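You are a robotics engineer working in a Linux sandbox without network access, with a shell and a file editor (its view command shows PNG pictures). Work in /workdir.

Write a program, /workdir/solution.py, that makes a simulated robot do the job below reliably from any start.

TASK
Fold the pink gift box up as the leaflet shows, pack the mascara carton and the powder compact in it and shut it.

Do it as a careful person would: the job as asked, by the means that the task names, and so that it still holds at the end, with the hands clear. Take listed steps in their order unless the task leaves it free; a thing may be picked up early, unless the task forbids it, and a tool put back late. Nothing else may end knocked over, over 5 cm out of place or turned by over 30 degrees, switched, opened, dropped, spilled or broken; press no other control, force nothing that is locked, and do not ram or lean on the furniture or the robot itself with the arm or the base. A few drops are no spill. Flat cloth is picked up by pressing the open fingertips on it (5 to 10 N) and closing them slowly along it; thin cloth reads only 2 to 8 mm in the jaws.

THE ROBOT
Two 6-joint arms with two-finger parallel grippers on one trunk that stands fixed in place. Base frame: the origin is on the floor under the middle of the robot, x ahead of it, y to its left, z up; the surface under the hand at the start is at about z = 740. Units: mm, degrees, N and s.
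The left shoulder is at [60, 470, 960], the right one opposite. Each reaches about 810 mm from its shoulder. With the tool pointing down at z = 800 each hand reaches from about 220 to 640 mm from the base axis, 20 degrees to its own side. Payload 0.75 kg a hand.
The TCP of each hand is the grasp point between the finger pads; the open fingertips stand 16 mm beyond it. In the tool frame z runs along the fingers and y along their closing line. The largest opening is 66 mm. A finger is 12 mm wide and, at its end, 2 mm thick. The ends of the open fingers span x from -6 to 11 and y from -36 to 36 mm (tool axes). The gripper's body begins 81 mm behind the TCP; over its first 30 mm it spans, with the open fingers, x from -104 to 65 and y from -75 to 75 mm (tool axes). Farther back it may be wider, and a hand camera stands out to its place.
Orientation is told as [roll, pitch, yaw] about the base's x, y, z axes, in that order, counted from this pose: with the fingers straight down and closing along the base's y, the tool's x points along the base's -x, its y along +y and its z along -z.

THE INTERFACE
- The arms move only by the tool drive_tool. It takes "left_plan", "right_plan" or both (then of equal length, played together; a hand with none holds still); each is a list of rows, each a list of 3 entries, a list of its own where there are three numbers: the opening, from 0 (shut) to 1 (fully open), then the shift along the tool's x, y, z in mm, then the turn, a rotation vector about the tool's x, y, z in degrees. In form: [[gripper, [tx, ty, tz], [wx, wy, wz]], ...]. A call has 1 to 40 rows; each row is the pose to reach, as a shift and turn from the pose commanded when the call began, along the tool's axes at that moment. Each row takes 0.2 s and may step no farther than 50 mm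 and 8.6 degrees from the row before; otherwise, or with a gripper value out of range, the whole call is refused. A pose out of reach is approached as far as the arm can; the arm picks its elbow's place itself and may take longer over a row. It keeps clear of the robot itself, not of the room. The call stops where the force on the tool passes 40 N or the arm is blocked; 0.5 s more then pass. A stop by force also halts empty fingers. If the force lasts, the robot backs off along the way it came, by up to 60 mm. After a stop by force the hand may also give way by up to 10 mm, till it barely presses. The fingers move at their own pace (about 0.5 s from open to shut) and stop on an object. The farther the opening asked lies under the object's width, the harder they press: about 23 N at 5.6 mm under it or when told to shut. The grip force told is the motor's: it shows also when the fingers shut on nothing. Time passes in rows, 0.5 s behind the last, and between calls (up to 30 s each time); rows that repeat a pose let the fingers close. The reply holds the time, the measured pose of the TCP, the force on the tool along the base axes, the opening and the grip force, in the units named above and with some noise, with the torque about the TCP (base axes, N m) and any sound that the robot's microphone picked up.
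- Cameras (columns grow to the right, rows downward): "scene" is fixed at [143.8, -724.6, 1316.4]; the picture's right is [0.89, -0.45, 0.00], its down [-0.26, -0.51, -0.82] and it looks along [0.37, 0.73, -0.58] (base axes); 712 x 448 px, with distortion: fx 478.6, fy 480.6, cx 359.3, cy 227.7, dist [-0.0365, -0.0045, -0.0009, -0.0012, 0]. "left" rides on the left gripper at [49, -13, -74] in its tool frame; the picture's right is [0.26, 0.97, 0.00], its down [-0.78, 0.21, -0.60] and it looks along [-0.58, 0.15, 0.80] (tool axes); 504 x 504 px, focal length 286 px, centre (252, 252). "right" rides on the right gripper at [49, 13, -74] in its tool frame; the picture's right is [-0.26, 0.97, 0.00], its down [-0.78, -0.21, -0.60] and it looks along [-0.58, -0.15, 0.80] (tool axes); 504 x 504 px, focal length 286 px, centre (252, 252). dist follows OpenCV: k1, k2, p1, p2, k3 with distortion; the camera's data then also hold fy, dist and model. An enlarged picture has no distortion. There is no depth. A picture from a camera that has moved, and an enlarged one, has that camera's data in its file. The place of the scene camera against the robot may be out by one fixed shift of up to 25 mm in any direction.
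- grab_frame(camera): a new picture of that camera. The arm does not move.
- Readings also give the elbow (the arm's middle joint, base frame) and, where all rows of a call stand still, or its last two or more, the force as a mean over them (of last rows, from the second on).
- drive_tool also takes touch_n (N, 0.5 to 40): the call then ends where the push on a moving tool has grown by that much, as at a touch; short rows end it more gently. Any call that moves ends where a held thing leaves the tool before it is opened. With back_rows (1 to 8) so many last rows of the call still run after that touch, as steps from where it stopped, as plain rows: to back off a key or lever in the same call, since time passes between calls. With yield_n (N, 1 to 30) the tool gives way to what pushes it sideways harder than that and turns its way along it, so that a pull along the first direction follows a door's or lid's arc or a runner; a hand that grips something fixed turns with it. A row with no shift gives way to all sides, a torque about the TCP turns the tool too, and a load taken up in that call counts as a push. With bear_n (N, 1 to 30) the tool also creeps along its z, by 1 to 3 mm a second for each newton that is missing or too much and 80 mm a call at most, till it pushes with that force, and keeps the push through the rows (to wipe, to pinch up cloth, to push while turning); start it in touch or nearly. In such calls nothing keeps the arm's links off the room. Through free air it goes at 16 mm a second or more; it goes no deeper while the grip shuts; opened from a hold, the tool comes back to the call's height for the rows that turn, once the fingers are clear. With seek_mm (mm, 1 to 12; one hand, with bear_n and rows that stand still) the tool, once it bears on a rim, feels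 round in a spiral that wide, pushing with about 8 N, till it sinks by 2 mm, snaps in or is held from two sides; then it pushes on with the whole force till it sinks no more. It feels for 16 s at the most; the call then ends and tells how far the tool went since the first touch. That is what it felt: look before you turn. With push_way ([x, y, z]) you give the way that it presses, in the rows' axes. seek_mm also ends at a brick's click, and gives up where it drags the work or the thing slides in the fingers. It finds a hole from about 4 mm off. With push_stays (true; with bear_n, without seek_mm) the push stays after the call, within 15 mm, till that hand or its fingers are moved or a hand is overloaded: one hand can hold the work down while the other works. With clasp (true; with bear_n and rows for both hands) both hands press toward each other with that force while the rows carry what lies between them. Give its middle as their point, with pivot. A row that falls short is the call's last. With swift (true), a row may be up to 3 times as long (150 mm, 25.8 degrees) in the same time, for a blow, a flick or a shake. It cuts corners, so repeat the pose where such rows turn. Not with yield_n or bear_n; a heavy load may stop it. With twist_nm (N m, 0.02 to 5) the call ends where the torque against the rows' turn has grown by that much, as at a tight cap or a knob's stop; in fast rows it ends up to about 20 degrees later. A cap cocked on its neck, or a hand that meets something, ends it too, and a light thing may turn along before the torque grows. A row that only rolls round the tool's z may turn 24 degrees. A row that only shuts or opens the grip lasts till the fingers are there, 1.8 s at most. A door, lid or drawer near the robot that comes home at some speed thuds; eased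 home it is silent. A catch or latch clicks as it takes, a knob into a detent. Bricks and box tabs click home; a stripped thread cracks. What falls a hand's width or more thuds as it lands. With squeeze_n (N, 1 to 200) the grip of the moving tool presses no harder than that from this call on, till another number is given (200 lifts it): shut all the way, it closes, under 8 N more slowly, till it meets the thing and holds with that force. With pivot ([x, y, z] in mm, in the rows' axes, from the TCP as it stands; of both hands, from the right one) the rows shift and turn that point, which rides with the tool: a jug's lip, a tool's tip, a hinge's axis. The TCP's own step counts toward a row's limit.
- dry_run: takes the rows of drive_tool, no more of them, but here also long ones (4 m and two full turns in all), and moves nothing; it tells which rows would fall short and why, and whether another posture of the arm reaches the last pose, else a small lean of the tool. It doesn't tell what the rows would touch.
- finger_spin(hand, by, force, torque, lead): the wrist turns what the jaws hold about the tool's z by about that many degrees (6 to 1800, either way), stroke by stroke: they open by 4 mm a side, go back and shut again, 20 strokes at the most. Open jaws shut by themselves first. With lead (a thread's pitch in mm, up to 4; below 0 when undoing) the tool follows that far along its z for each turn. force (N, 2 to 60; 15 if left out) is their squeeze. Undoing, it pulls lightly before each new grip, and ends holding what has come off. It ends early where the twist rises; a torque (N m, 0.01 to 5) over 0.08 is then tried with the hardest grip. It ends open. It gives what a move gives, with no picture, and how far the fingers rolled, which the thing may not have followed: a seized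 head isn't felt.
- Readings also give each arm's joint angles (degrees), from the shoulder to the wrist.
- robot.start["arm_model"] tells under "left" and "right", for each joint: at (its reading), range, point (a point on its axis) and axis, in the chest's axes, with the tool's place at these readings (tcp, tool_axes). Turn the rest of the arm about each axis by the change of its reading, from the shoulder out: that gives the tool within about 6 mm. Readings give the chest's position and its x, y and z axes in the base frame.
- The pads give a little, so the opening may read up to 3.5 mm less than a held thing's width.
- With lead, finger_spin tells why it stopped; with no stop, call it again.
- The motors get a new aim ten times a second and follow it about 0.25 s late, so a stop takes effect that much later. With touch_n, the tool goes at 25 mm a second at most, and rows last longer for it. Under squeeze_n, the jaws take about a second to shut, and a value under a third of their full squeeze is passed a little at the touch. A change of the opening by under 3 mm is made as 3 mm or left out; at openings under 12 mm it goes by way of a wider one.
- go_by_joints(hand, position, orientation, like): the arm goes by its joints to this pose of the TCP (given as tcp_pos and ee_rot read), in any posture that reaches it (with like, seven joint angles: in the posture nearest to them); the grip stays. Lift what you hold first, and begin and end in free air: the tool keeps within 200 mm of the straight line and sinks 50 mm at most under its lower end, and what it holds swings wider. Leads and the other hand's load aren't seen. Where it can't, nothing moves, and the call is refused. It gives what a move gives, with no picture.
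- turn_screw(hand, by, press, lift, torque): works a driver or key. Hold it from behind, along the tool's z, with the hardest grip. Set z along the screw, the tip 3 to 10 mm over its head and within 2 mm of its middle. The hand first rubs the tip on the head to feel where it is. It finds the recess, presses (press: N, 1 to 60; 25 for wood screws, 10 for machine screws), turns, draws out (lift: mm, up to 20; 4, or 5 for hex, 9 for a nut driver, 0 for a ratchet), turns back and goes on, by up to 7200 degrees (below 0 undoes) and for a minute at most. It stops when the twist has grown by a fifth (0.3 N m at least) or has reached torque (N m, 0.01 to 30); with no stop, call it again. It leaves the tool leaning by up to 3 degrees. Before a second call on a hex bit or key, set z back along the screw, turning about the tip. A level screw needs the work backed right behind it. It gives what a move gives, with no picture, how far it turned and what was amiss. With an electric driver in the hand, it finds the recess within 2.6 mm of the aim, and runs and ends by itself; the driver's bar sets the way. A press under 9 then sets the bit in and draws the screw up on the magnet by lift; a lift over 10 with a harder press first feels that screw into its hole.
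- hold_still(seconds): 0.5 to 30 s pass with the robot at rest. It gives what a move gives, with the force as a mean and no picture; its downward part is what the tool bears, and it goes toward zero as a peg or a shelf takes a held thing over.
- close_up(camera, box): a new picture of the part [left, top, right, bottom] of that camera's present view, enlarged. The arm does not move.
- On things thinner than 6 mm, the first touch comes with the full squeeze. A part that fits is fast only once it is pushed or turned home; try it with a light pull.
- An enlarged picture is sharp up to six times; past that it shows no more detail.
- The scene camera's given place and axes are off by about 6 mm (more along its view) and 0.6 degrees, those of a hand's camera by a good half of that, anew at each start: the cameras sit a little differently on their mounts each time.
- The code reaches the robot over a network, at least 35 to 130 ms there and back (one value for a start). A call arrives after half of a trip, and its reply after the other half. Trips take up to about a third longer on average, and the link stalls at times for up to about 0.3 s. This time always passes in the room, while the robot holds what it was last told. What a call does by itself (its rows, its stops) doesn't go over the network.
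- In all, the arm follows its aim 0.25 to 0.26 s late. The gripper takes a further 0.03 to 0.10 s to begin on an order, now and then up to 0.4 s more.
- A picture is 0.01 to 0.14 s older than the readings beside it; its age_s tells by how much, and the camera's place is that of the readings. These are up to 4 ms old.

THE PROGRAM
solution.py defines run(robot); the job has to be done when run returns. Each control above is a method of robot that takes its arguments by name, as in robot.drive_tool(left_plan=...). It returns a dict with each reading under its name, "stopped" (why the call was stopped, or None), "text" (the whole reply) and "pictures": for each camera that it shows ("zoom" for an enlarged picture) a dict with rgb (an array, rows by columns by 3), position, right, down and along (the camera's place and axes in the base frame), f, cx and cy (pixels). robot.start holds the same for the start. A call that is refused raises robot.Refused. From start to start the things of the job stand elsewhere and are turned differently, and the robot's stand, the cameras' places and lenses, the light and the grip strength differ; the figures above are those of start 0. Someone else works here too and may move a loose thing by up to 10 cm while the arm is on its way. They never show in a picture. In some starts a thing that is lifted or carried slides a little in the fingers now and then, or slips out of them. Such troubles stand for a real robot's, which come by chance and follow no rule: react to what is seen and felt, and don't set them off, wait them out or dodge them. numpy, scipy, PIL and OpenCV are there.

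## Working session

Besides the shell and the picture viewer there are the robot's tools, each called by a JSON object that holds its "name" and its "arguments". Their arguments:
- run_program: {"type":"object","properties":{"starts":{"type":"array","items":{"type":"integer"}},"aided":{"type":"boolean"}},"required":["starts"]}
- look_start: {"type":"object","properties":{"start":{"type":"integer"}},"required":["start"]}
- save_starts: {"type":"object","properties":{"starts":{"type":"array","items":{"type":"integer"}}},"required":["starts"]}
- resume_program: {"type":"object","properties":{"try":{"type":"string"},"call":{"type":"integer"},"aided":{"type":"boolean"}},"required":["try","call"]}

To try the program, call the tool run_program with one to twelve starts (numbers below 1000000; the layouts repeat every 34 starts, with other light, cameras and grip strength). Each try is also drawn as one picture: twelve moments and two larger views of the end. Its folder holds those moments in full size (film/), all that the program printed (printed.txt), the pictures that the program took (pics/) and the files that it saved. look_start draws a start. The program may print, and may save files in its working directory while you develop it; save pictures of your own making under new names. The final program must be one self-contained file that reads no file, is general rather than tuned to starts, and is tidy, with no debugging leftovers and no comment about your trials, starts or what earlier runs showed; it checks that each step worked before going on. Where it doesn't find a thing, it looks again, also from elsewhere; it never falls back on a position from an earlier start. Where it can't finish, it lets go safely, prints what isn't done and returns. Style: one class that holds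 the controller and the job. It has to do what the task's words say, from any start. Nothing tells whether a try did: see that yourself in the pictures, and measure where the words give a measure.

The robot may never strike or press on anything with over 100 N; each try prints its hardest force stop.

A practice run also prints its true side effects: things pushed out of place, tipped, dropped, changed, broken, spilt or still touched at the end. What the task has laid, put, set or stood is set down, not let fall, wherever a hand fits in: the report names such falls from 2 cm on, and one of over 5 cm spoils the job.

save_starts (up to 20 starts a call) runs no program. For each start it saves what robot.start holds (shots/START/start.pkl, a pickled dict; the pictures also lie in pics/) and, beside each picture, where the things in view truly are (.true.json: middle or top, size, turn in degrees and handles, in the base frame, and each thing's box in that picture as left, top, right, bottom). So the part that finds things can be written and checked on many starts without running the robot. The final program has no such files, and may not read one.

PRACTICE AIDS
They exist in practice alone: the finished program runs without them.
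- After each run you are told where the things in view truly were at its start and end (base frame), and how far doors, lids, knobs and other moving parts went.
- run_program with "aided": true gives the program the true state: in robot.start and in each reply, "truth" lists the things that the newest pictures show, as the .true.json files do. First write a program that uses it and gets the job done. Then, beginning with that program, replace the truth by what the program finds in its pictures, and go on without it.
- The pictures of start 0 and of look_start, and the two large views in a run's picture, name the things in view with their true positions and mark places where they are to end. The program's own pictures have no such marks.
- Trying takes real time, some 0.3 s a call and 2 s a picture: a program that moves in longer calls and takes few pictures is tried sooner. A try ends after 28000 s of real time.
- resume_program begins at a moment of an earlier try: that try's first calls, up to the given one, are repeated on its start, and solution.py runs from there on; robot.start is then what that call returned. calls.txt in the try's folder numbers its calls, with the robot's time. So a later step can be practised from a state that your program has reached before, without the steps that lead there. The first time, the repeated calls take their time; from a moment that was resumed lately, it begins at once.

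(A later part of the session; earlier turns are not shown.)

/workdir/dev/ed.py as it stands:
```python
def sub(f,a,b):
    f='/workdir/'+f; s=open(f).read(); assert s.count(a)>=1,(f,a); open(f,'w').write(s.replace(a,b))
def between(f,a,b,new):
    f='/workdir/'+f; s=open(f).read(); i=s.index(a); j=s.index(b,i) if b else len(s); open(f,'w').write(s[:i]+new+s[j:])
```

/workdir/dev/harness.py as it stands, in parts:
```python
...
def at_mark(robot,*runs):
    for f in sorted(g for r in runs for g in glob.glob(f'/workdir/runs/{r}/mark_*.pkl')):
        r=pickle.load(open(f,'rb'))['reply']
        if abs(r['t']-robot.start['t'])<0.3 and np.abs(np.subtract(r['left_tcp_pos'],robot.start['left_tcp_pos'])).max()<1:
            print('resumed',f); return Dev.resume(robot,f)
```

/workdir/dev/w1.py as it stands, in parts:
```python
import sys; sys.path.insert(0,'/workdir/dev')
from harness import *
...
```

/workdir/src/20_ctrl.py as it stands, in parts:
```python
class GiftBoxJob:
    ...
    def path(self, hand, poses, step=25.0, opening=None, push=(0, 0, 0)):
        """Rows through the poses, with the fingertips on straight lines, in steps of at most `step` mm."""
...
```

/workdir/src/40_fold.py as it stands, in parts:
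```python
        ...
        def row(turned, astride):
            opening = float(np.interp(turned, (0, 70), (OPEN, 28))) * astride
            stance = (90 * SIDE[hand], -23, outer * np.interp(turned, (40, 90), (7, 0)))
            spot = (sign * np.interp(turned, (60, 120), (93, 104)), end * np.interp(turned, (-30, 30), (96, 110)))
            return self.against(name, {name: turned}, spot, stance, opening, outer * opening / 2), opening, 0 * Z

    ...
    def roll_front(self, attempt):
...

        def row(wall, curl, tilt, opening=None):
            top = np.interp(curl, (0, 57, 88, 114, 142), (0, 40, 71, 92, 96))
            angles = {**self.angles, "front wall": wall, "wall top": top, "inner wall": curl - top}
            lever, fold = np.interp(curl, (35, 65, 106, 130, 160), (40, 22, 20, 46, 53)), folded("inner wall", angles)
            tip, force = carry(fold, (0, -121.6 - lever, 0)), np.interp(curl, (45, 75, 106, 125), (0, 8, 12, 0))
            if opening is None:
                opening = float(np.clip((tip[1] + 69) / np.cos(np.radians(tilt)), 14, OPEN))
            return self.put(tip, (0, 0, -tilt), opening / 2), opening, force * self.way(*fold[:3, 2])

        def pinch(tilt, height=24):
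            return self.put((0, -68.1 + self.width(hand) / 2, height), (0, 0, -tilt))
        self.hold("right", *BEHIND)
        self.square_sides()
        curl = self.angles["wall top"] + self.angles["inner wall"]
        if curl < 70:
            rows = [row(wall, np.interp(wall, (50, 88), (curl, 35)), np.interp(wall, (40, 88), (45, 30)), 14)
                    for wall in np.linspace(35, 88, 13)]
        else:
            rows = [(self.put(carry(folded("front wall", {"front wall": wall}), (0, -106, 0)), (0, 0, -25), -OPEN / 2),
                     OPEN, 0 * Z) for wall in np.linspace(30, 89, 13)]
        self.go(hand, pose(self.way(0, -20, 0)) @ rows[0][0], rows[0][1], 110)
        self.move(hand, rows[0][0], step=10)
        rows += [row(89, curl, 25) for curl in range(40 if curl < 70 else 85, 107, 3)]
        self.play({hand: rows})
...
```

{"name": "resume_program", "arguments": {"try": "052_start26", "call": 300, "aided": true}}

```text
start 26: the program crashed; ended at 587 s after 0 calls; force stops 0; side effects: giftbox is still touched; picture: runs/053_start26/film.png
truly, at the start (base frame, mm): pink gift box middle [402.0, -263.0, 741.0], turned 160.0 degrees; mascara carton middle [445.0, 82.0, 749.0], turned 180.0 degrees; pink gift box inside top [401.0, -264.0, 743.0], turned 160.0 degrees; powder compact middle [297.0, 9.0, 749.0], turned 60.0 degrees; pink gift box left back ear middle [473.0, -386.0, 741.0], turned to 0.0 degrees (shut 90.0, open 0.0); pink gift box left side middle [505.0, -299.0, 741.0], turned to -0.0 degrees (shut 90.0, open 0.0); pink gift box back wall middle [370.0, -351.0, 741.0], turned to -0.0 degrees (shut 90.0, open 0.0); pink gift box left lid wing middle [431.0, -471.0, 741.0], turned to 0.0 degrees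 (shut 90.0, open 0.0); pink gift box lid middle [340.0, -435.0, 741.0], turned to -0.0 degrees (shut 90.0, open 0.0); pink gift box left front ear middle [536.0, -212.0, 741.0], turned to -0.0 degrees (shut 90.0, open 0.0); gift box leaflet middle [706.0, -289.0, 873.0], turned -74.0 degrees; pink gift box front wall middle [434.0, -174.0, 741.0], turned to -0.0 degrees (shut 90.0, open 0.0); pink gift box right back ear middle [268.0, -313.0, 741.0], turned to 0.0 degrees (shut 90.0, open 0.0); pink gift box right side middle [299.0, -226.0, 741.0], turned to -0.0 degrees (shut 90.0, open 0.0); pink gift box wall top middle [444.0, -145.0, 741.0], turned to -0.0 degrees (shut 90.0, open 0.0); pink gift box right lid wing middle [247.0, -405.0, 741.0], turned to 0.0 degrees (shut 90.0, open 0.0)
truly, at the end (base frame, mm): pink gift box middle [386.0, -37.0, 741.0], turned 179.0 degrees; mascara carton middle [514.0, 157.0, 749.0], turned 180.0 degrees; pink gift box inside top [386.0, -39.0, 743.0], turned 179.0 degrees; powder compact middle [583.0, 162.0, 749.0], turned -60.0 degrees; pink gift box back wall middle [385.0, -132.0, 741.0], turned to 0.0 degrees (shut 90.0, open 0.0); pink gift box left back ear middle [445.0, -102.0, 775.0], turned to 88.1 degrees (shut 90.0, open 0.0); pink gift box right back ear middle [327.0, -101.0, 774.0], turned to 88.6 degrees (shut 90.0, open 0.0); pink gift box left side middle [474.0, -38.0, 768.0], turned to 76.2 degrees (shut 90.0, open 0.0); pink gift box right side middle [299.0, -36.0, 769.0], turned to 78.7 degrees (shut 90.0, open 0.0); pink gift box lid middle [384.0, -221.0, 742.0], turned to -0.0 degrees (shut 90.0, open 0.0); pink gift box left front ear middle [446.0, 25.0, 775.0], turned to 90.0 degrees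 (shut 90.0, open 0.0); pink gift box right front ear middle [328.0, 28.0, 774.0], turned to 87.0 degrees (shut 90.0, open 0.0); pink gift box front wall middle [387.0, 49.0, 761.0], turned to 44.4 degrees (shut 90.0, open 0.0); pink gift box inner wall middle [387.0, 82.0, 811.0], turned to 2.8 degrees (shut 90.0, open 0.0); pink gift box left lid wing middle [481.0, -225.0, 742.0], turned to 0.1 degrees (shut 90.0, open 0.0); pink gift box right lid wing middle [286.0, -222.0, 742.0], turned to 0.1 degrees (shut 90.0, open 0.0)
truly, parts that move: pink gift box left back ear turns from 90 (shut) to 0 (open) degrees: 0 at the start, -73.1 to 150.7 on the way, 88.1 at the end; pink gift box left side turns from 90 (shut) to 0 (open) degrees: -0 at the start, -0 to 159.4 on the way, 76.2 at the end; pink gift box back wall turns from 90 (shut) to 0 (open) degrees: -0 at the start, -0 to -0 on the way, 0 at the end; pink gift box left lid wing turns from 90 (shut) to 0 (open) degrees: 0 at the start, 0 to 0.1 on the way, 0.1 at the end; pink gift box lid turns from 90 (shut) to 0 (open) degrees: -0 at the start, -0 to -0 on the way, -0 at the end; pink gift box left front ear turns from 90 (shut) to 0 (open) degrees: -0 at the start, -73.2 to 153.2 on the way, 90 at the end; pink gift box front wall turns from 90 (shut) to 0 (open) degrees: -0 at the start, -0 to 82 on the way, 44.4 at the end; pink gift box right back ear turns from 90 (shut) to 0 (open) degrees: 0 at the start, -69.4 to 151.2 on the way, 88.6 at the end
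Traceback (most recent call last):
  File "solution.py", line 5, in run
    try: j.roll_front(0)
         ^^^^^^^^^^^^
AttributeError: 'NoneType' object has no attribute 'roll_front'

During handling of the above exception, another exception occurred:

Traceback (most recent call last):
  File "solution.py", line 6, in run
    except j.Halted as e: print(e)
           ^^^^^^^^
AttributeError: 'NoneType' object has no attribute 'Halted'
```

{"name": "resume_program", "arguments": {"try": "051_start13", "call": 298, "aided": true}}

```text
start 13: the program crashed; ended at 598 s after 0 calls; force stops 0; side effects: giftbox is still touched; picture: runs/054_start13/film.png
truly, at the start (base frame, mm): pink gift box middle [480.0, -159.0, 741.0], turned -173.0 degrees; mascara carton middle [567.0, 86.0, 749.0], turned 170.0 degrees; pink gift box inside top [480.0, -161.0, 743.0], turned -173.0 degrees; powder compact middle [446.0, 130.0, 749.0], turned 54.0 degrees; gold flat bead middle [406.0, 310.0, 750.0], turned -90.0 degrees; yellow square bead middle [456.0, 310.0, 752.0], turned -90.0 degrees; pink gift box right side middle [372.0, -173.0, 741.0], turned to -0.0 degrees (shut 90.0, open 0.0); pink gift box right back ear middle [384.0, -265.0, 741.0], turned to 0.0 degrees (shut 90.0, open 0.0); pink square bead middle [506.0, 310.0, 752.0], turned -90.0 degrees; teal round bead middle [406.0, 360.0, 753.0], turned -90.0 degrees; white round bead middle [456.0, 360.0, 753.0], turned -90.0 degrees; pink gift box inner wall middle [460.0, -5.0, 741.0], turned to -0.0 degrees (shut 90.0, open 0.0); pink gift box right front ear middle [360.0, -82.0, 741.0], turned to -0.0 degrees (shut 90.0, open 0.0); charm ring middle [506.0, 360.0, 762.0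], turned -90.0 degrees; pink gift box back wall middle [492.0, -253.0, 741.0], turned to -0.0 degrees (shut 90.0, open 0.0); pink gift box right lid wing middle [408.0, -357.0, 741.0], turned to 0.0 degrees (shut 90.0, open 0.0)
truly, at the end (base frame, mm): pink gift box middle [383.0, -40.0, 741.0], turned -179.0 degrees; mascara carton middle [567.0, 86.0, 749.0], turned 170.0 degrees; pink gift box inside top [383.0, -42.0, 743.0], turned -179.0 degrees; powder compact middle [519.0, 197.0, 749.0], turned -66.0 degrees; pink gift box back wall middle [385.0, -134.0, 742.0], turned to 0.0 degrees (shut 90.0, open 0.0); pink gift box left back ear middle [445.0, -103.0, 776.0], turned to 88.5 degrees (shut 90.0, open 0.0); pink gift box right back ear middle [324.0, -106.0, 776.0], turned to 86.0 degrees (shut 90.0, open 0.0); pink gift box left side middle [473.0, -39.0, 768.0], turned to 73.6 degrees (shut 90.0, open 0.0); pink gift box right side middle [295.0, -41.0, 768.0], turned to 75.0 degrees (shut 90.0, open 0.0); pink gift box lid middle [386.0, -223.0, 742.0], turned to -0.0 degrees (shut 90.0, open 0.0); pink gift box left front ear middle [444.0, 23.0, 776.0], turned to 92.3 degrees (shut 90.0, open 0.0); pink gift box right front ear middle [322.0, 23.0, 776.0], turned to 89.0 degrees (shut 90.0, open 0.0); pink gift box front wall middle [382.0, 47.0, 760.0], turned to 41.3 degrees (shut 90.0, open 0.0); pink gift box left lid wing middle [483.0, -225.0, 742.0], turned to 0.0 degrees (shut 90.0, open 0.0); pink gift box right lid wing middle [288.0, -227.0, 742.0], turned to 0.0 degrees (shut 90.0, open 0.0); pink gift box inner wall middle [382.0, 82.0, 809.0], turned to 1.4 degrees (shut 90.0, open 0.0)
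truly, parts that move: pink gift box right side turns from 90 (shut) to 0 (open) degrees: -0 at the start, -0 to 148.5 on the way, 75 at the end; pink gift box right back ear turns from 90 (shut) to 0 (open) degrees: 0 at the start, -34.9 to 147 on the way, 86 at the end; pink gift box inner wall turns from 90 (shut) to 0 (open) degrees: -0 at the start, -0.5 to 15 on the way, 1.4 at the end; pink gift box right front ear turns from 90 (shut) to 0 (open) degrees: -0 at the start, -34.9 to 152 on the way, 89 at the end; pink gift box back wall turns from 90 (shut) to 0 (open) degrees: -0 at the start, -0 to -0 on the way, 0 at the end; pink gift box right lid wing turns from 90 (shut) to 0 (open) degrees: 0 at the start, 0 to 0 on the way, 0 at the end; pink gift box wall top turns from 90 (shut) to 0 (open) degrees: -0 at the start, -0 to 43.6 on the way, 23.4 at the end; pink gift box front wall turns from 90 (shut) to 0 (open) degrees: -0 at the start, -0 to 76.8 on the way, 41.3 at the end
Traceback (most recent call last):
  File "solution.py", line 5, in run
    try: j.roll_front(0)
         ^^^^^^^^^^^^
AttributeError: 'NoneType' object has no attribute 'roll_front'

During handling of the above exception, another exception occurred:

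Traceback (most recent call last):
  File "solution.py", line 6, in run
    except j.Halted as e: print(e)
           ^^^^^^^^
AttributeError: 'NoneType' object has no attribute 'Halted'
```

```bash
cd /workdir; for r in $(ls runs | tail -2); do echo == $r; cut -c1-140 runs/$r/log.txt; done
```

```text
== 053_start26
== 054_start13cut: runs/053_start26/log.txt: No such file or directory
cut: runs/054_start13/log.txt: No such file or directory
```

```bash
cd /workdir; sed -i "s/robot.start\['t'\])<0.3/robot.start['t'])<2/" dev/harness.py
```

```text
(no output)
```

{"name": "resume_program", "arguments": {"try": "052_start26", "call": 300, "aided": true}}

```text
start 26: the program ran to its end; ended at 622 s after 16 calls; force stops 1, the hardest at 40 N; side effects: giftbox is still touched; giftbox front is still touched; giftbox roll is still touched; giftbox inner is still touched; picture: runs/055_start26/film.png
truly, at the start (base frame, mm): pink gift box middle [402.0, -263.0, 741.0], turned 160.0 degrees; mascara carton middle [445.0, 82.0, 749.0], turned 180.0 degrees; pink gift box inside top [401.0, -264.0, 743.0], turned 160.0 degrees; powder compact middle [297.0, 9.0, 749.0], turned 60.0 degrees; pink gift box left back ear middle [473.0, -386.0, 741.0], turned to 0.0 degrees (shut 90.0, open 0.0); pink gift box left side middle [505.0, -299.0, 741.0], turned to -0.0 degrees (shut 90.0, open 0.0); pink gift box back wall middle [370.0, -351.0, 741.0], turned to -0.0 degrees (shut 90.0, open 0.0); pink gift box left lid wing middle [431.0, -471.0, 741.0], turned to 0.0 degrees (shut 90.0, open 0.0); pink gift box lid middle [340.0, -435.0, 741.0], turned to -0.0 degrees (shut 90.0, open 0.0); pink gift box left front ear middle [536.0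, -212.0, 741.0], turned to -0.0 degrees (shut 90.0, open 0.0); gift box leaflet middle [706.0, -289.0, 873.0], turned -74.0 degrees; pink gift box front wall middle [434.0, -174.0, 741.0], turned to -0.0 degrees (shut 90.0, open 0.0); pink gift box right back ear middle [268.0, -313.0, 741.0], turned to 0.0 degrees (shut 90.0, open 0.0); pink gift box right side middle [299.0, -226.0, 741.0], turned to -0.0 degrees (shut 90.0, open 0.0); pink gift box wall top middle [444.0, -145.0, 741.0], turned to -0.0 degrees (shut 90.0, open 0.0); pink gift box right lid wing middle [247.0, -405.0, 741.0], turned to 0.0 degrees (shut 90.0, open 0.0)
truly, at the end (base frame, mm): pink gift box middle [386.0, -38.0, 741.0], turned 179.0 degrees; mascara carton middle [514.0, 157.0, 749.0], turned 180.0 degrees; pink gift box inside top [386.0, -40.0, 743.0], turned 179.0 degrees; powder compact middle [583.0, 162.0, 749.0], turned -60.0 degrees; pink gift box inner wall middle [387.0, -4.0, 807.0], turned to 12.9 degrees (shut 90.0, open 0.0); pink gift box wall top middle [387.0, 25.0, 798.0], turned to 61.7 degrees (shut 90.0, open 0.0); pink gift box back wall middle [384.0, -132.0, 742.0], turned to 0.0 degrees (shut 90.0, open 0.0); pink gift box left back ear middle [436.0, -103.0, 768.0], turned to 88.1 degrees (shut 90.0, open 0.0); pink gift box front wall middle [387.0, 28.0, 769.0], turned to 90.7 degrees (shut 90.0, open 0.0); pink gift box right back ear middle [334.0, -101.0, 768.0], turned to 88.6 degrees (shut 90.0, open 0.0); pink gift box left front ear middle [439.0, 19.0, 768.0], turned to 99.7 degrees (shut 90.0, open 0.0); pink gift box right front ear middle [335.0, 21.0, 768.0], turned to 99.6 degrees (shut 90.0, open 0.0); pink gift box left side middle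 [467.0, -39.0, 769.0], turned to 91.7 degrees (shut 90.0, open 0.0); pink gift box right side middle [305.0, -36.0, 769.0], turned to 91.7 degrees (shut 90.0, open 0.0); pink gift box lid middle [383.0, -221.0, 742.0], turned to -0.0 degrees (shut 90.0, open 0.0); pink gift box left lid wing middle [480.0, -226.0, 742.0], turned to 0.1 degrees (shut 90.0, open 0.0)
truly, parts that move: pink gift box left back ear turns from 90 (shut) to 0 (open) degrees: 0 at the start, 0 to 88.1 on the way, 88.1 at the end; pink gift box left side turns from 90 (shut) to 0 (open) degrees: -0 at the start, -0 to 91.9 on the way, 91.7 at the end; pink gift box back wall turns from 90 (shut) to 0 (open) degrees: -0 at the start, -0 to -0 on the way, 0 at the end; pink gift box left lid wing turns from 90 (shut) to 0 (open) degrees: 0 at the start, 0 to 0.1 on the way, 0.1 at the end; pink gift box lid turns from 90 (shut) to 0 (open) degrees: -0 at the start, -0 to -0 on the way, -0 at the end; pink gift box left front ear turns from 90 (shut) to 0 (open) degrees: -0 at the start, -0 to 99.9 on the way, 99.7 at the end; pink gift box front wall turns from 90 (shut) to 0 (open) degrees: -0 at the start, -0 to 90.7 on the way, 90.7 at the end; pink gift box right back ear turns from 90 (shut) to 0 (open) degrees: 0 at the start, 0 to 88.6 on the way, 88.6 at the end
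```

```bash
cd /workdir; for r in $(ls runs | tail -1); do echo == $r; cut -c1-140 runs/$r/log.txt; done
```

```text
== 055_start26
resumed /workdir/runs/052_start26/mark_wall.pkl
303 l square tip -79,-31,33 err -1,-1,-0 F 10,-9,2 w 50 | ffe=88 fs=92 wt=20 box 386,-37,179 d=-0,0,-1.0 
308 l square tip 78,-30,34 err -1,-0,1 F -5,7,-2 w 50 | nfe=88 ns=92 box 386,-37,179 d=-0,0,-1.0 
314 l over tip 1,-55,61 err 1,3,11 F 2,3,30 w 22 | ffe=90 fw=90 iw=10 nfe=90 wt=59 box 386,-37,179 d=-0,0,-1.0 
STOP 316 stopped in row 8 (left hand): the force on the tool passed its limit at 40 N (the readings are from after the stop); the commanded 
stopped in row 8 (left hand): the force on the tool passed its limit at 40 N (the readings are from after the stop); the commanded pose is n
```

```bash
cd /workdir; cat > /tmp/e.py <<'E'
import sys; sys.path.insert(0,'/workdir/dev')
from ed import *
sub('src/40_fold.py','''        def row(wall, curl, tilt, opening=None):''','''        def row(wall, curl, tilt):''')
sub('src/40_fold.py','''            if opening is None:
                opening = float(np.clip((tip[1] + 69) / np.cos(np.radians(tilt)), 14, OPEN))
''','''            opening = max((tip[1] + 69) / np.cos(np.radians(tilt)), np.interp(curl, (106, 135), (50, 14)))
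''')
sub('src/40_fold.py','np.interp(wall, (40, 88), (45, 30)), 14)','np.interp(wall, (40, 88), (45, 30)))')
E
python3 /tmp/e.py
```

```text
(no output)
```

{"name": "resume_program", "arguments": {"try": "052_start26", "call": 300, "aided": true}}

```text
start 26: the program ran to its end; ended at 645 s after 35 calls; force stops 0; side effects: giftbox is still touched; picture: runs/056_start26/film.png
truly, at the start (base frame, mm): pink gift box middle [402.0, -263.0, 741.0], turned 160.0 degrees; mascara carton middle [445.0, 82.0, 749.0], turned 180.0 degrees; pink gift box inside top [401.0, -264.0, 743.0], turned 160.0 degrees; powder compact middle [297.0, 9.0, 749.0], turned 60.0 degrees; pink gift box left back ear middle [473.0, -386.0, 741.0], turned to 0.0 degrees (shut 90.0, open 0.0); pink gift box left side middle [505.0, -299.0, 741.0], turned to -0.0 degrees (shut 90.0, open 0.0); pink gift box back wall middle [370.0, -351.0, 741.0], turned to -0.0 degrees (shut 90.0, open 0.0); pink gift box left lid wing middle [431.0, -471.0, 741.0], turned to 0.0 degrees (shut 90.0, open 0.0); pink gift box lid middle [340.0, -435.0, 741.0], turned to -0.0 degrees (shut 90.0, open 0.0); pink gift box left front ear middle [536.0, -212.0, 741.0], turned to -0.0 degrees (shut 90.0, open 0.0); gift box leaflet middle [706.0, -289.0, 873.0], turned -74.0 degrees; pink gift box front wall middle [434.0, -174.0, 741.0], turned to -0.0 degrees (shut 90.0, open 0.0); pink gift box right back ear middle [268.0, -313.0, 741.0], turned to 0.0 degrees (shut 90.0, open 0.0); pink gift box right side middle [299.0, -226.0, 741.0], turned to -0.0 degrees (shut 90.0, open 0.0); pink gift box wall top middle [444.0, -145.0, 741.0], turned to -0.0 degrees (shut 90.0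, open 0.0); pink gift box right lid wing middle [247.0, -405.0, 741.0], turned to 0.0 degrees (shut 90.0, open 0.0)
truly, at the end (base frame, mm): pink gift box middle [383.0, -37.0, 741.0], turned -180.0 degrees; mascara carton middle [514.0, 157.0, 749.0], turned 180.0 degrees; pink gift box inside top [383.0, -38.0, 743.0], turned -180.0 degrees; powder compact middle [583.0, 162.0, 749.0], turned -60.0 degrees; pink gift box back wall middle [383.0, -131.0, 742.0], turned to 0.0 degrees (shut 90.0, open 0.0); pink gift box left back ear middle [435.0, -101.0, 768.0], turned to 88.1 degrees (shut 90.0, open 0.0); pink gift box right back ear middle [332.0, -101.0, 768.0], turned to 88.6 degrees (shut 90.0, open 0.0); pink gift box left side middle [464.0, -37.0, 769.0], turned to 91.4 degrees (shut 90.0, open 0.0); pink gift box right side middle [303.0, -37.0, 769.0], turned to 91.4 degrees (shut 90.0, open 0.0); pink gift box inner wall middle [383.0, 23.0, 770.0], turned to 98.5 degrees (shut 90.0, open 0.0); pink gift box lid middle [384.0, -220.0, 742.0], turned to -0.0 degrees (shut 90.0, open 0.0); pink gift box front wall middle [383.0, 30.0, 769.0], turned to 89.6 degrees (shut 90.0, open 0.0); pink gift box wall top middle [383.0, 27.0, 797.0], turned to 80.6 degrees (shut 90.0, open 0.0); pink gift box left lid wing middle [481.0, -223.0, 742.0], turned to 0.1 degrees (shut 90.0, open 0.0); pink gift box right lid wing middle [286.0, -223.0, 742.0], turned to 0.1 degrees (shut 90.0, open 0.0); pink gift box lid flap middle [384.0, -304.0, 742.0], turned to 0.0 degrees (shut 90.0, open 0.0)
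truly, parts that move: pink gift box left back ear turns from 90 (shut) to 0 (open) degrees: 0 at the start, 0 to 88.1 on the way, 88.1 at the end; pink gift box left side turns from 90 (shut) to 0 (open) degrees: -0 at the start, -0 to 91.9 on the way, 91.4 at the end; pink gift box back wall turns from 90 (shut) to 0 (open) degrees: -0 at the start, -0 to 2.1 on the way, 0 at the end; pink gift box left lid wing turns from 90 (shut) to 0 (open) degrees: 0 at the start, 0 to 0.1 on the way, 0.1 at the end; pink gift box lid turns from 90 (shut) to 0 (open) degrees: -0 at the start, -0 to -0 on the way, -0 at the end; pink gift box left front ear turns from 90 (shut) to 0 (open) degrees: -0 at the start, -0 to 90 on the way, 89.6 at the end; pink gift box front wall turns from 90 (shut) to 0 (open) degrees: -0 at the start, -0 to 90.3 on the way, 89.6 at the end; pink gift box right back ear turns from 90 (shut) to 0 (open) degrees: 0 at the start, 0 to 88.6 on the way, 88.6 at the end
```

```bash
cd /workdir; for r in $(ls runs | tail -1); do echo == $r; cut -c1-140 runs/$r/log.txt; done
```

```text
== 056_start26
resumed /workdir/runs/052_start26/mark_wall.pkl
303 l square tip -79,-31,34 err -0,-1,-0 F 10,-9,2 w 50 | ffe=88 fs=92 wt=20 box 386,-37,179 d=-0,0,-1.0 
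308 l square tip 78,-30,35 err -1,0,1 F -5,7,-2 w 50 | nfe=88 ns=92 box 386,-37,179 d=-0,0,-1.0 
314 l over tip 1,-71,47 err 1,-1,3 F 1,1,19 w 51 | ffe=90 fw=83 iw=16 nfe=89 wt=82 box 386,-37,179 d=-0,0,-1.0 
STOP 316 stopped in row 18 (left hand): the held thing left the tool; the commanded pose is now the measured one
317 l down tip -0,-55,14 err -0,1,1 F -2,4,5 w 26 | fw=90 iw=61 wt=98 box 386,-37,179 d=-0,0,-1.0 
319 l pinch tip -0,-58,19 err -0,-3,-5 F -3,0,-6 w 18 | bw=2 iw=88 wt=80 box 386,-37,179 d=-0,0,-1.0 tilt 2
321 l rock tip 1,-62,15 err 1,-3,-9 F -12,17,-9 w 10 | bw=0 iw=110 wt=70 box 385,-37,179 d=1,0,-1.0 
323 l back tip 3,-63,18 err 3,0,-6 F 5,-8,-2 w 8 | bw=2 iw=102 wt=79 box 384,-37,180 d=2,0,-0.0 tilt 2
SOUND 325 click, click
325 l slid tip 5,-64,3 err 5,0,-7 F -1,5,18 w 9 | bw=0 iw=100 wt=81 box 384,-37,180 d=2,0,0.0 
329 l open tip 0,-64,11 err 0,-1,-3 F -7,11,-3 w 34 | iw=98 box 383,-37,180 d=3,0,0.0 
335 see l fw~90  |  box 383,-37,180 d=-1,0,-0.8 
```

{"name": "resume_program", "arguments": {"try": "051_start13", "call": 298, "aided": true}}

```text
start 13: the program ran to its end; ended at 649 s after 27 calls; force stops 1, the hardest at 40 N; side effects: giftbox front is still touched; giftbox inner is still touched; picture: runs/057_start13/film.png
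truly, at the start (base frame, mm): pink gift box middle [480.0, -159.0, 741.0], turned -173.0 degrees; mascara carton middle [567.0, 86.0, 749.0], turned 170.0 degrees; pink gift box inside top [480.0, -161.0, 743.0], turned -173.0 degrees; powder compact middle [446.0, 130.0, 749.0], turned 54.0 degrees; gold flat bead middle [406.0, 310.0, 750.0], turned -90.0 degrees; yellow square bead middle [456.0, 310.0, 752.0], turned -90.0 degrees; pink gift box right side middle [372.0, -173.0, 741.0], turned to -0.0 degrees (shut 90.0, open 0.0); pink gift box right back ear middle [384.0, -265.0, 741.0], turned to 0.0 degrees (shut 90.0, open 0.0); pink square bead middle [506.0, 310.0, 752.0], turned -90.0 degrees; teal round bead middle [406.0, 360.0, 753.0], turned -90.0 degrees; white round bead middle [456.0, 360.0, 753.0], turned -90.0 degrees; pink gift box inner wall middle [460.0, -5.0, 741.0], turned to -0.0 degrees (shut 90.0, open 0.0); pink gift box right front ear middle [360.0, -82.0, 741.0], turned to -0.0 degrees (shut 90.0, open 0.0); charm ring middle [506.0, 360.0, 762.0], turned -90.0 degrees; pink gift box back wall middle [492.0, -253.0, 741.0], turned to -0.0 degrees (shut 90.0, open 0.0); pink gift box right lid wing middle [408.0, -357.0, 741.0], turned to 0.0 degrees (shut 90.0, open 0.0)
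truly, at the end (base frame, mm): pink gift box middle [382.0, -28.0, 742.0], turned -177.0 degrees; mascara carton middle [567.0, 86.0, 749.0], turned 170.0 degrees; pink gift box inside top [382.0, -30.0, 743.0], turned -177.0 degrees; powder compact middle [519.0, 197.0, 749.0], turned -66.0 degrees; pink gift box inner wall middle [379.0, 21.0, 777.0], turned to 97.3 degrees (shut 90.0, open 0.0); pink gift box front wall middle [378.0, 39.0, 769.0], turned to 88.3 degrees (shut 90.0, open 0.0); pink gift box back wall middle [387.0, -122.0, 742.0], turned to 0.0 degrees (shut 90.0, open 0.0); pink gift box wall top middle [378.0, 37.0, 799.0], turned to 54.3 degrees (shut 90.0, open 0.0); pink gift box left front ear middle [432.0, 38.0, 770.0], turned to 89.4 degrees (shut 90.0, open 0.0); pink gift box left back ear middle [439.0, -89.0, 770.0], turned to 87.6 degrees (shut 90.0, open 0.0); pink gift box right back ear middle [332.0, -96.0, 770.0], turned to 85.9 degrees (shut 90.0, open 0.0); pink gift box right front ear middle [325.0, 32.0, 770.0], turned to 89.5 degrees (shut 90.0, open 0.0); pink gift box left side middle [465.0, -24.0, 769.0], turned to 87.3 degrees (shut 90.0, open 0.0); pink gift box right side middle [300.0, -32.0, 769.0], turned to 88.0 degrees (shut 90.0, open 0.0); pink gift box lid middle [392.0, -211.0, 742.0], turned to -0.0 degrees (shut 90.0, open 0.0); pink gift box left lid wing middle [489.0, -209.0, 742.0], turned to 0.0 degrees (shut 90.0, open 0.0)
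truly, parts that move: pink gift box right side turns from 90 (shut) to 0 (open) degrees: -0 at the start, -0 to 88.4 on the way, 88 at the end; pink gift box right back ear turns from 90 (shut) to 0 (open) degrees: 0 at the start, 0 to 86 on the way, 85.9 at the end; pink gift box inner wall turns from 90 (shut) to 0 (open) degrees: -0 at the start, -0 to 116.8 on the way, 97.3 at the end; pink gift box right front ear turns from 90 (shut) to 0 (open) degrees: -0 at the start, -0 to 89.8 on the way, 89.5 at the end; pink gift box back wall turns from 90 (shut) to 0 (open) degrees: -0 at the start, -0 to 2.7 on the way, 0 at the end; pink gift box right lid wing turns from 90 (shut) to 0 (open) degrees: 0 at the start, 0 to 0 on the way, 0 at the end; pink gift box left back ear turns from 90 (shut) to 0 (open) degrees: 88.5 at the start, 87.6 to 90.8 on the way, 87.6 at the end; pink gift box left side turns from 90 (shut) to 0 (open) degrees: 73.6 at the start, 73.6 to 88 on the way, 87.3 at the end
```

```bash
cd /workdir; for r in $(ls runs | tail -1); do echo == $r; cut -c1-140 runs/$r/log.txt; done; for s in 7 13 39 57 61; do sed -n '/ l down /,/mark rolled/p' runs/052_start$s/log.txt | grep -v "see l\|mark" | sed 's/tip.* w / w/; s/box.*//' | cut -c4-60 | tr '\n' ';'; echo; done
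```

```text
== 057_start13
resumed /workdir/runs/051_start13/mark_wall.pkl
301 l square tip -80,-31,36 err -1,-1,2 F 9,-8,2 w 50 | ffe=88 fs=86 wt=23 box 382,-39,181 d=1,-1,0.2 
306 l square tip 80,-32,34 err 1,-2,1 F -5,8,-4 w 50 | ns=88 box 382,-40,181 d=1,0,0.2 
312 l over tip 2,-71,47 err 2,-1,2 F 3,-1,17 w 51 | ffe=92 fw=87 iw=23 wt=74 box 382,-40,181 d=1,0,0.2 
STOP 314 stopped in row 18 (left hand): the held thing left the tool; the commanded pose is now the measured one
315 l down tip 2,-55,11 err 2,1,-2 F 4,-6,4 w 26 | ffe=90 fs=87 fw=89 iw=100 wt=62 box 382,-40,181 d=1,0,0.2 
317 l pinch tip 2,-61,14 err 2,-6,-10 F 1,-7,-8 w 8 | bw=2 fbe=90 fw=90 iw=117 box 382,-40,181 d=1,0,0.2 tilt 2
319 l back tip 3,-61,16 err 3,3,-8 F 2,-2,-4 w 8 | bw=3 box 382,-40,181 d=1,0,0.2 tilt 3
321 l slid tip 6,-62,2 err 6,2,-8 F -4,8,16 w 9 | bw=0 fbe=89 fs=88 iw=115 wt=64 box 381,-39,182 d=2,-1,1.2 
STOP 325 stopped in row 1 (right hand): the force on the tool passed its limit at 40 N (the readings are from after the stop); the commanded
stopped in row 1 (right hand): the force on the tool passed its limit at 40 N (the readings are from after the stop); the commanded pose is 
 l down  w25 | iw=59 wt=98 ; l pinch  w17 | bw=3 fw=89 iw=86 wt=81 ; l rock  w10 | bw=0 fw=90 iw=111 wt=69 ; l back  w8 | bw=1 iw=103 wt=77 ;ND 305 click, click; l slid  w9 | bw=0 iw=100 wt=80 ;P 309 stopped in row 1 (right hand): the force on the too; inner wall's tabs aren't in their slots: stopped in row ; see r fw~87 wt~66 iw~2  | fbe=77 fs=88 iw=100 nbe=77 ns=;
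 l down  w26 | iw=61 wt=98 ; l pinch  w17 | bw=3 fw=89 iw=88 wt=80 ; l rock  w10 | bw=0 fw=90 iw=110 wt=70 ;ND 339 click, click; l back  w8 | bw=2 iw=100 wt=80 ; l slid  w10 | bw=0 ; l open  w34 | iw=99 ;
 l down  w25 | iw=60 wt=98 ; l pinch  w18 | bw=3 fw=89 iw=82 wt=84 ; l rock  w11 | bw=0 fw=90 iw=107 wt=70 ; l rock  w9 | bw=1 iw=102 wt=78 ;ND 266 click, click; l back  w8 | bw=0 ; l slid  w10 | iw=100 wt=80 ; l open  w34 | iw=99 ;
 l down  w26 | iw=58 wt=97 ; l pinch  w13 | bw=2 iw=103 wt=70 ; l rock  w10 | bw=0 iw=111 wt=69 ; l back  w8 | bw=1 iw=108 wt=72 ;ND 385 click, click; l slid  w10 | bw=0 iw=101 wt=80 ;P 389 stopped in row 1 (right hand): the force on the too; inner wall's tabs aren't in their slots: stopped in row ; see r fw~90 wt~65 iw~0  | fbe=77 fs=88 iw=100 nbe=76 ns=;
 l down  w25 | iw=60 wt=98 ; l pinch  w20 | bw=2 fw=89 iw=78 wt=87 ; l rock  w10 | bw=0 fbe=88 fw=90 iw=110 wt=69 ;ND 364 click, click; l back  w8 | iw=101 wt=80 ; l slid  w9 |  ; l open  w34 | iw=99 ;
```

```bash
cd /workdir; ls; wc -l src/*.py; cat solution.py; cat dev/harness.py
```

```text
dev
geo.py
mont.py
ov.py
pics
rect.py
runs
shots
solution.py
src
src_old037
src_old049
src_old051
start0
   38 src/00_head.py
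   12 src/05_box.py
   58 src/06_panels.py
  271 src/10_geom.py
  183 src/20_ctrl.py
  158 src/30_calib.py
  207 src/35_survey.py
  103 src/38_poses.py
  256 src/39_move.py
  305 src/40_fold.py
   67 src/50_job.py
 1658 total
import sys; sys.path.insert(0,'/workdir/dev')
from harness import *
def run(robot):
    j=at_mark(robot,'051_start13','051_start26','052_start20','052_start26')
    try: j.roll_front(0)
    except j.Halted as e: print(e)
"""Practice only: joins src/*.py, and adds checkpoints and logging."""
import glob,pickle,os,sys,json,time,traceback
from copy import deepcopy
def source(): return ''.join(open(f).read() for f in sorted(glob.glob('/workdir/src/*.py')))
exec(compile(source(),'job','exec'),globals())
np.set_printoptions(precision=1,suppress=True,linewidth=200)
T0=time.time()
def log(*a,**k): print(*a,**k,file=open('log.txt','a'))
SH=lambda k:''.join(w[0] for w in k.split()) if ' ' in k else k
def rename(k): return k[14:].replace('lid ','').replace('right','near').replace('left','far')
class Counted:
    def __init__(s,robot,n=0): s._r=robot; s.n=n; s.start=robot.start; s.Refused=robot.Refused; s.truth={}; s.note(robot.start)
    def note(s,r):
        for t in r.get('truth') or []: s.truth[t['name']]=dict(t,n=s.n)
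    def __getattr__(s,a):
        def f(**kw):
            s.n+=1; r=getattr(s._r,a)(**kw); s.note(r)
            open('text.txt','a').write(f"#{s.n} {a} {r.get('text')}\n")
            if r.get('stopped'): log('STOP',s.n,r['stopped'])
            if r.get('heard'): log('SOUND',s.n,r['heard'])
            return r
        return f
_print=print
def print(*a,**k):
    (_print if 'file' in k else log if os.path.basename(os.getcwd())!='dev' else _print)(*a,**k)
class Dev(GiftBoxJob):
    true_angles=False; off=np.eye(4)
    def mark(s,name):
        print('== mark',name,'call',s.robot.n,'t',s.reply['t'],'real %.0f'%(time.time()-T0))
        d={k:v for k,v in s.__dict__.items() if k!='robot'}; d['_n']=s.robot.n; d['_truth']=s.robot.truth
        pickle.dump(d,open(f'mark_{name}.pkl','wb'))
    @classmethod
    def resume(cls,robot,path):
        d=pickle.load(open(path,'rb')); s=cls.__new__(cls); s.robot=Counted(robot,d.pop('_n')); s.robot.truth=d.pop('_truth'); s.__dict__.update(d); return s
    @classmethod
    def rejoin(cls,robot,path,n):
        s=cls.resume(robot,path); s.robot.n=n; s.reply=robot.start; s.robot.note(robot.start)
        for h in HANDS: s.adopt(h); s.arms[h].opening=s.width(h); s.arms[h].watching=False
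        for c in CAMERAS: s.robot.grab_frame(camera=c)
        s.box=s.off@s.true_box(); s.angles.update(s.now(n)); return s
    def true_box(s):
        t=s.robot.truth['pink gift box']; return on_table(*t['centre'][:2],t['yaw'])
    def calibrate(s,pictures):
        ok=super().calibrate(pictures); s.dump('cal',pictures=pictures)
        if s.robot.truth:
            s.off=pose(s.box[:3,3]-s.true_box()[:3,3]); print('off',s.off[:2,3],'%.1f'%heading(inverse(s.true_box())@s.box),[s.arms[h].offsets for h in HANDS])
        return ok
    def dump(s,kind,**d):
        pickle.dump(dict(d,truth=deepcopy(s.robot.truth),off=s.off,warmth=s.warmth,mounts={h:s.arms[h].mount for h in HANDS},n=s.robot.n),open(f'{kind}_{s.robot.n:04d}.pkl','wb'))
    def now(s,since):
        return {rename(k):t['now'] for k,t in s.robot.truth.items() if 'now' in t and t['n']>=since and k.startswith('pink')}
    def truth(s,cam='scene'):
        if not s.robot.truth: return ''
        if cam: s.robot.grab_frame(camera=cam)
        b=s.robot.truth['pink gift box']; old=s.__dict__.setdefault('_old',{}); new={k:v for k,v in s.now(s.robot.n-2).items() if abs(v-old.get(k,0))>0.9}; old.update(new)
        d=inverse(s.box)@s.off@s.true_box()
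        return ' '.join('%s=%.0f'%(SH(k),v) for k,v in sorted(new.items()))+' box %.0f,%.0f,%.0f d=%.0f,%.0f,%.1f %s'%(*b['centre'][:2],b['yaw']%360,*d[:2,3],heading(d),'tilt %s'%b['tilt'] if b.get('tilt') else '')
    def see(s,pictures,panels=(),**k):
        n=s.robot.n-len(pictures)+1; prior=(s.box.copy(),dict(s.angles)); q=super().see(pictures,panels,**k)
        if sys._getframe(1).f_code.co_name=='confirm':
            d=inverse(prior[0])@s.box; s.dump('conf',pictures=pictures,prior=prior,panels=())
            if q>0.05 or np.linalg.norm(d[:2,3])>6 or abs(heading(d))>2.5: print(s.robot.n,'confirm %.2f'%q,d[:2,3],'%.1f'%heading(d))
            return q
        txt=s.truth(); s.dump('see',pictures=pictures,panels=panels,prior=prior,since=n,est=(s.box.copy(),dict(s.angles)))
        print(s.robot.n,'see',pictures[0]['camera'][0],' '.join('%s~%.0f'%(SH(k),s.angles[k]) for k in panels),'q%.2f'%q if q>0.03 else '','|',txt)
        if s.robot.truth and s.true_angles:
            s.angles.update(s.now(n)); d=inverse(s.box)@s.off@s.true_box()
            if np.linalg.norm(d[:2,3])>4.5 or abs(heading(d))>2: s.box=s.off@s.true_box(); print('  (true box taken)')
        return q
    def spot_thing(s,name,p):
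        f,sc=super().spot_thing(name,p); t=s.robot.truth.get(name); s.dump('thing',pictures=[p],name=name,box=s.box,table=s.table)
        if t: print(s.robot.n,name[:7],p['camera'][0],'score %.2f'%sc,f[:2,3].round(),'d',(f-s.off)[:2,3]-t['centre'][:2],'%.0f'%(wrapped(2*(heading(f)-t['yaw']-90))/2),'z',t['centre'][2],'tilt',t.get('tilt'))
        return f,sc
    def note(s,*a): print('   ',*[np.round(x,1) if not isinstance(x,str) else x for x in a])
    def say(s,hand,txt='',part=TIP,end='\n'):
        f=lambda v:','.join('%.0f'%x for x in v)
        print(s.robot.n,hand[0],txt,'tip',f(carry(inverse(s.box)@s.tool(hand),part)),'err',f(s.box[:3,:3].T@s.error(hand,part)),'F',f(s.box[:3,:3].T@s.reply[hand+'_contact_force']),'w %.0f'%s.reply[hand+'_width'],end=end)
    def report(s,hand,txt):
        s.say(hand,txt,end=' | '); print(s.truth())
    def plan_drag(s,goal):
        sp,ps=super().plan_drag(goal); f=lambda b:'%.0f,%.0f,%.0f'%(*b[:2,3],heading(b)%360)
        print('drag',{h[0]:tuple(int(x) for x in v[:2]) for h,v in sp.items()},f(s.box),'>',f(ps[-1])); return sp,ps
    def steps(s,first=0,last=99):
        try:
            for k,st in enumerate(s.STEPS):
                if first<=k<=last: getattr(s,st.__name__)(); s.mark(st.__name__)
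            _print('DONE',s.reply['t'],{SH(k):round(v) for k,v in s.now(0).items()})
        except Exception as e: print(traceback.format_exc()[-900:]); _print('FAILED',repr(e))
def at_mark(robot,*runs):
    for f in sorted(g for r in runs for g in glob.glob(f'/workdir/runs/{r}/mark_*.pkl')):
        r=pickle.load(open(f,'rb'))['reply']
        if abs(r['t']-robot.start['t'])<2 and np.abs(np.subtract(r['left_tcp_pos'],robot.start['left_tcp_pos'])).max()<1:
            print('resumed',f); return Dev.resume(robot,f)
```

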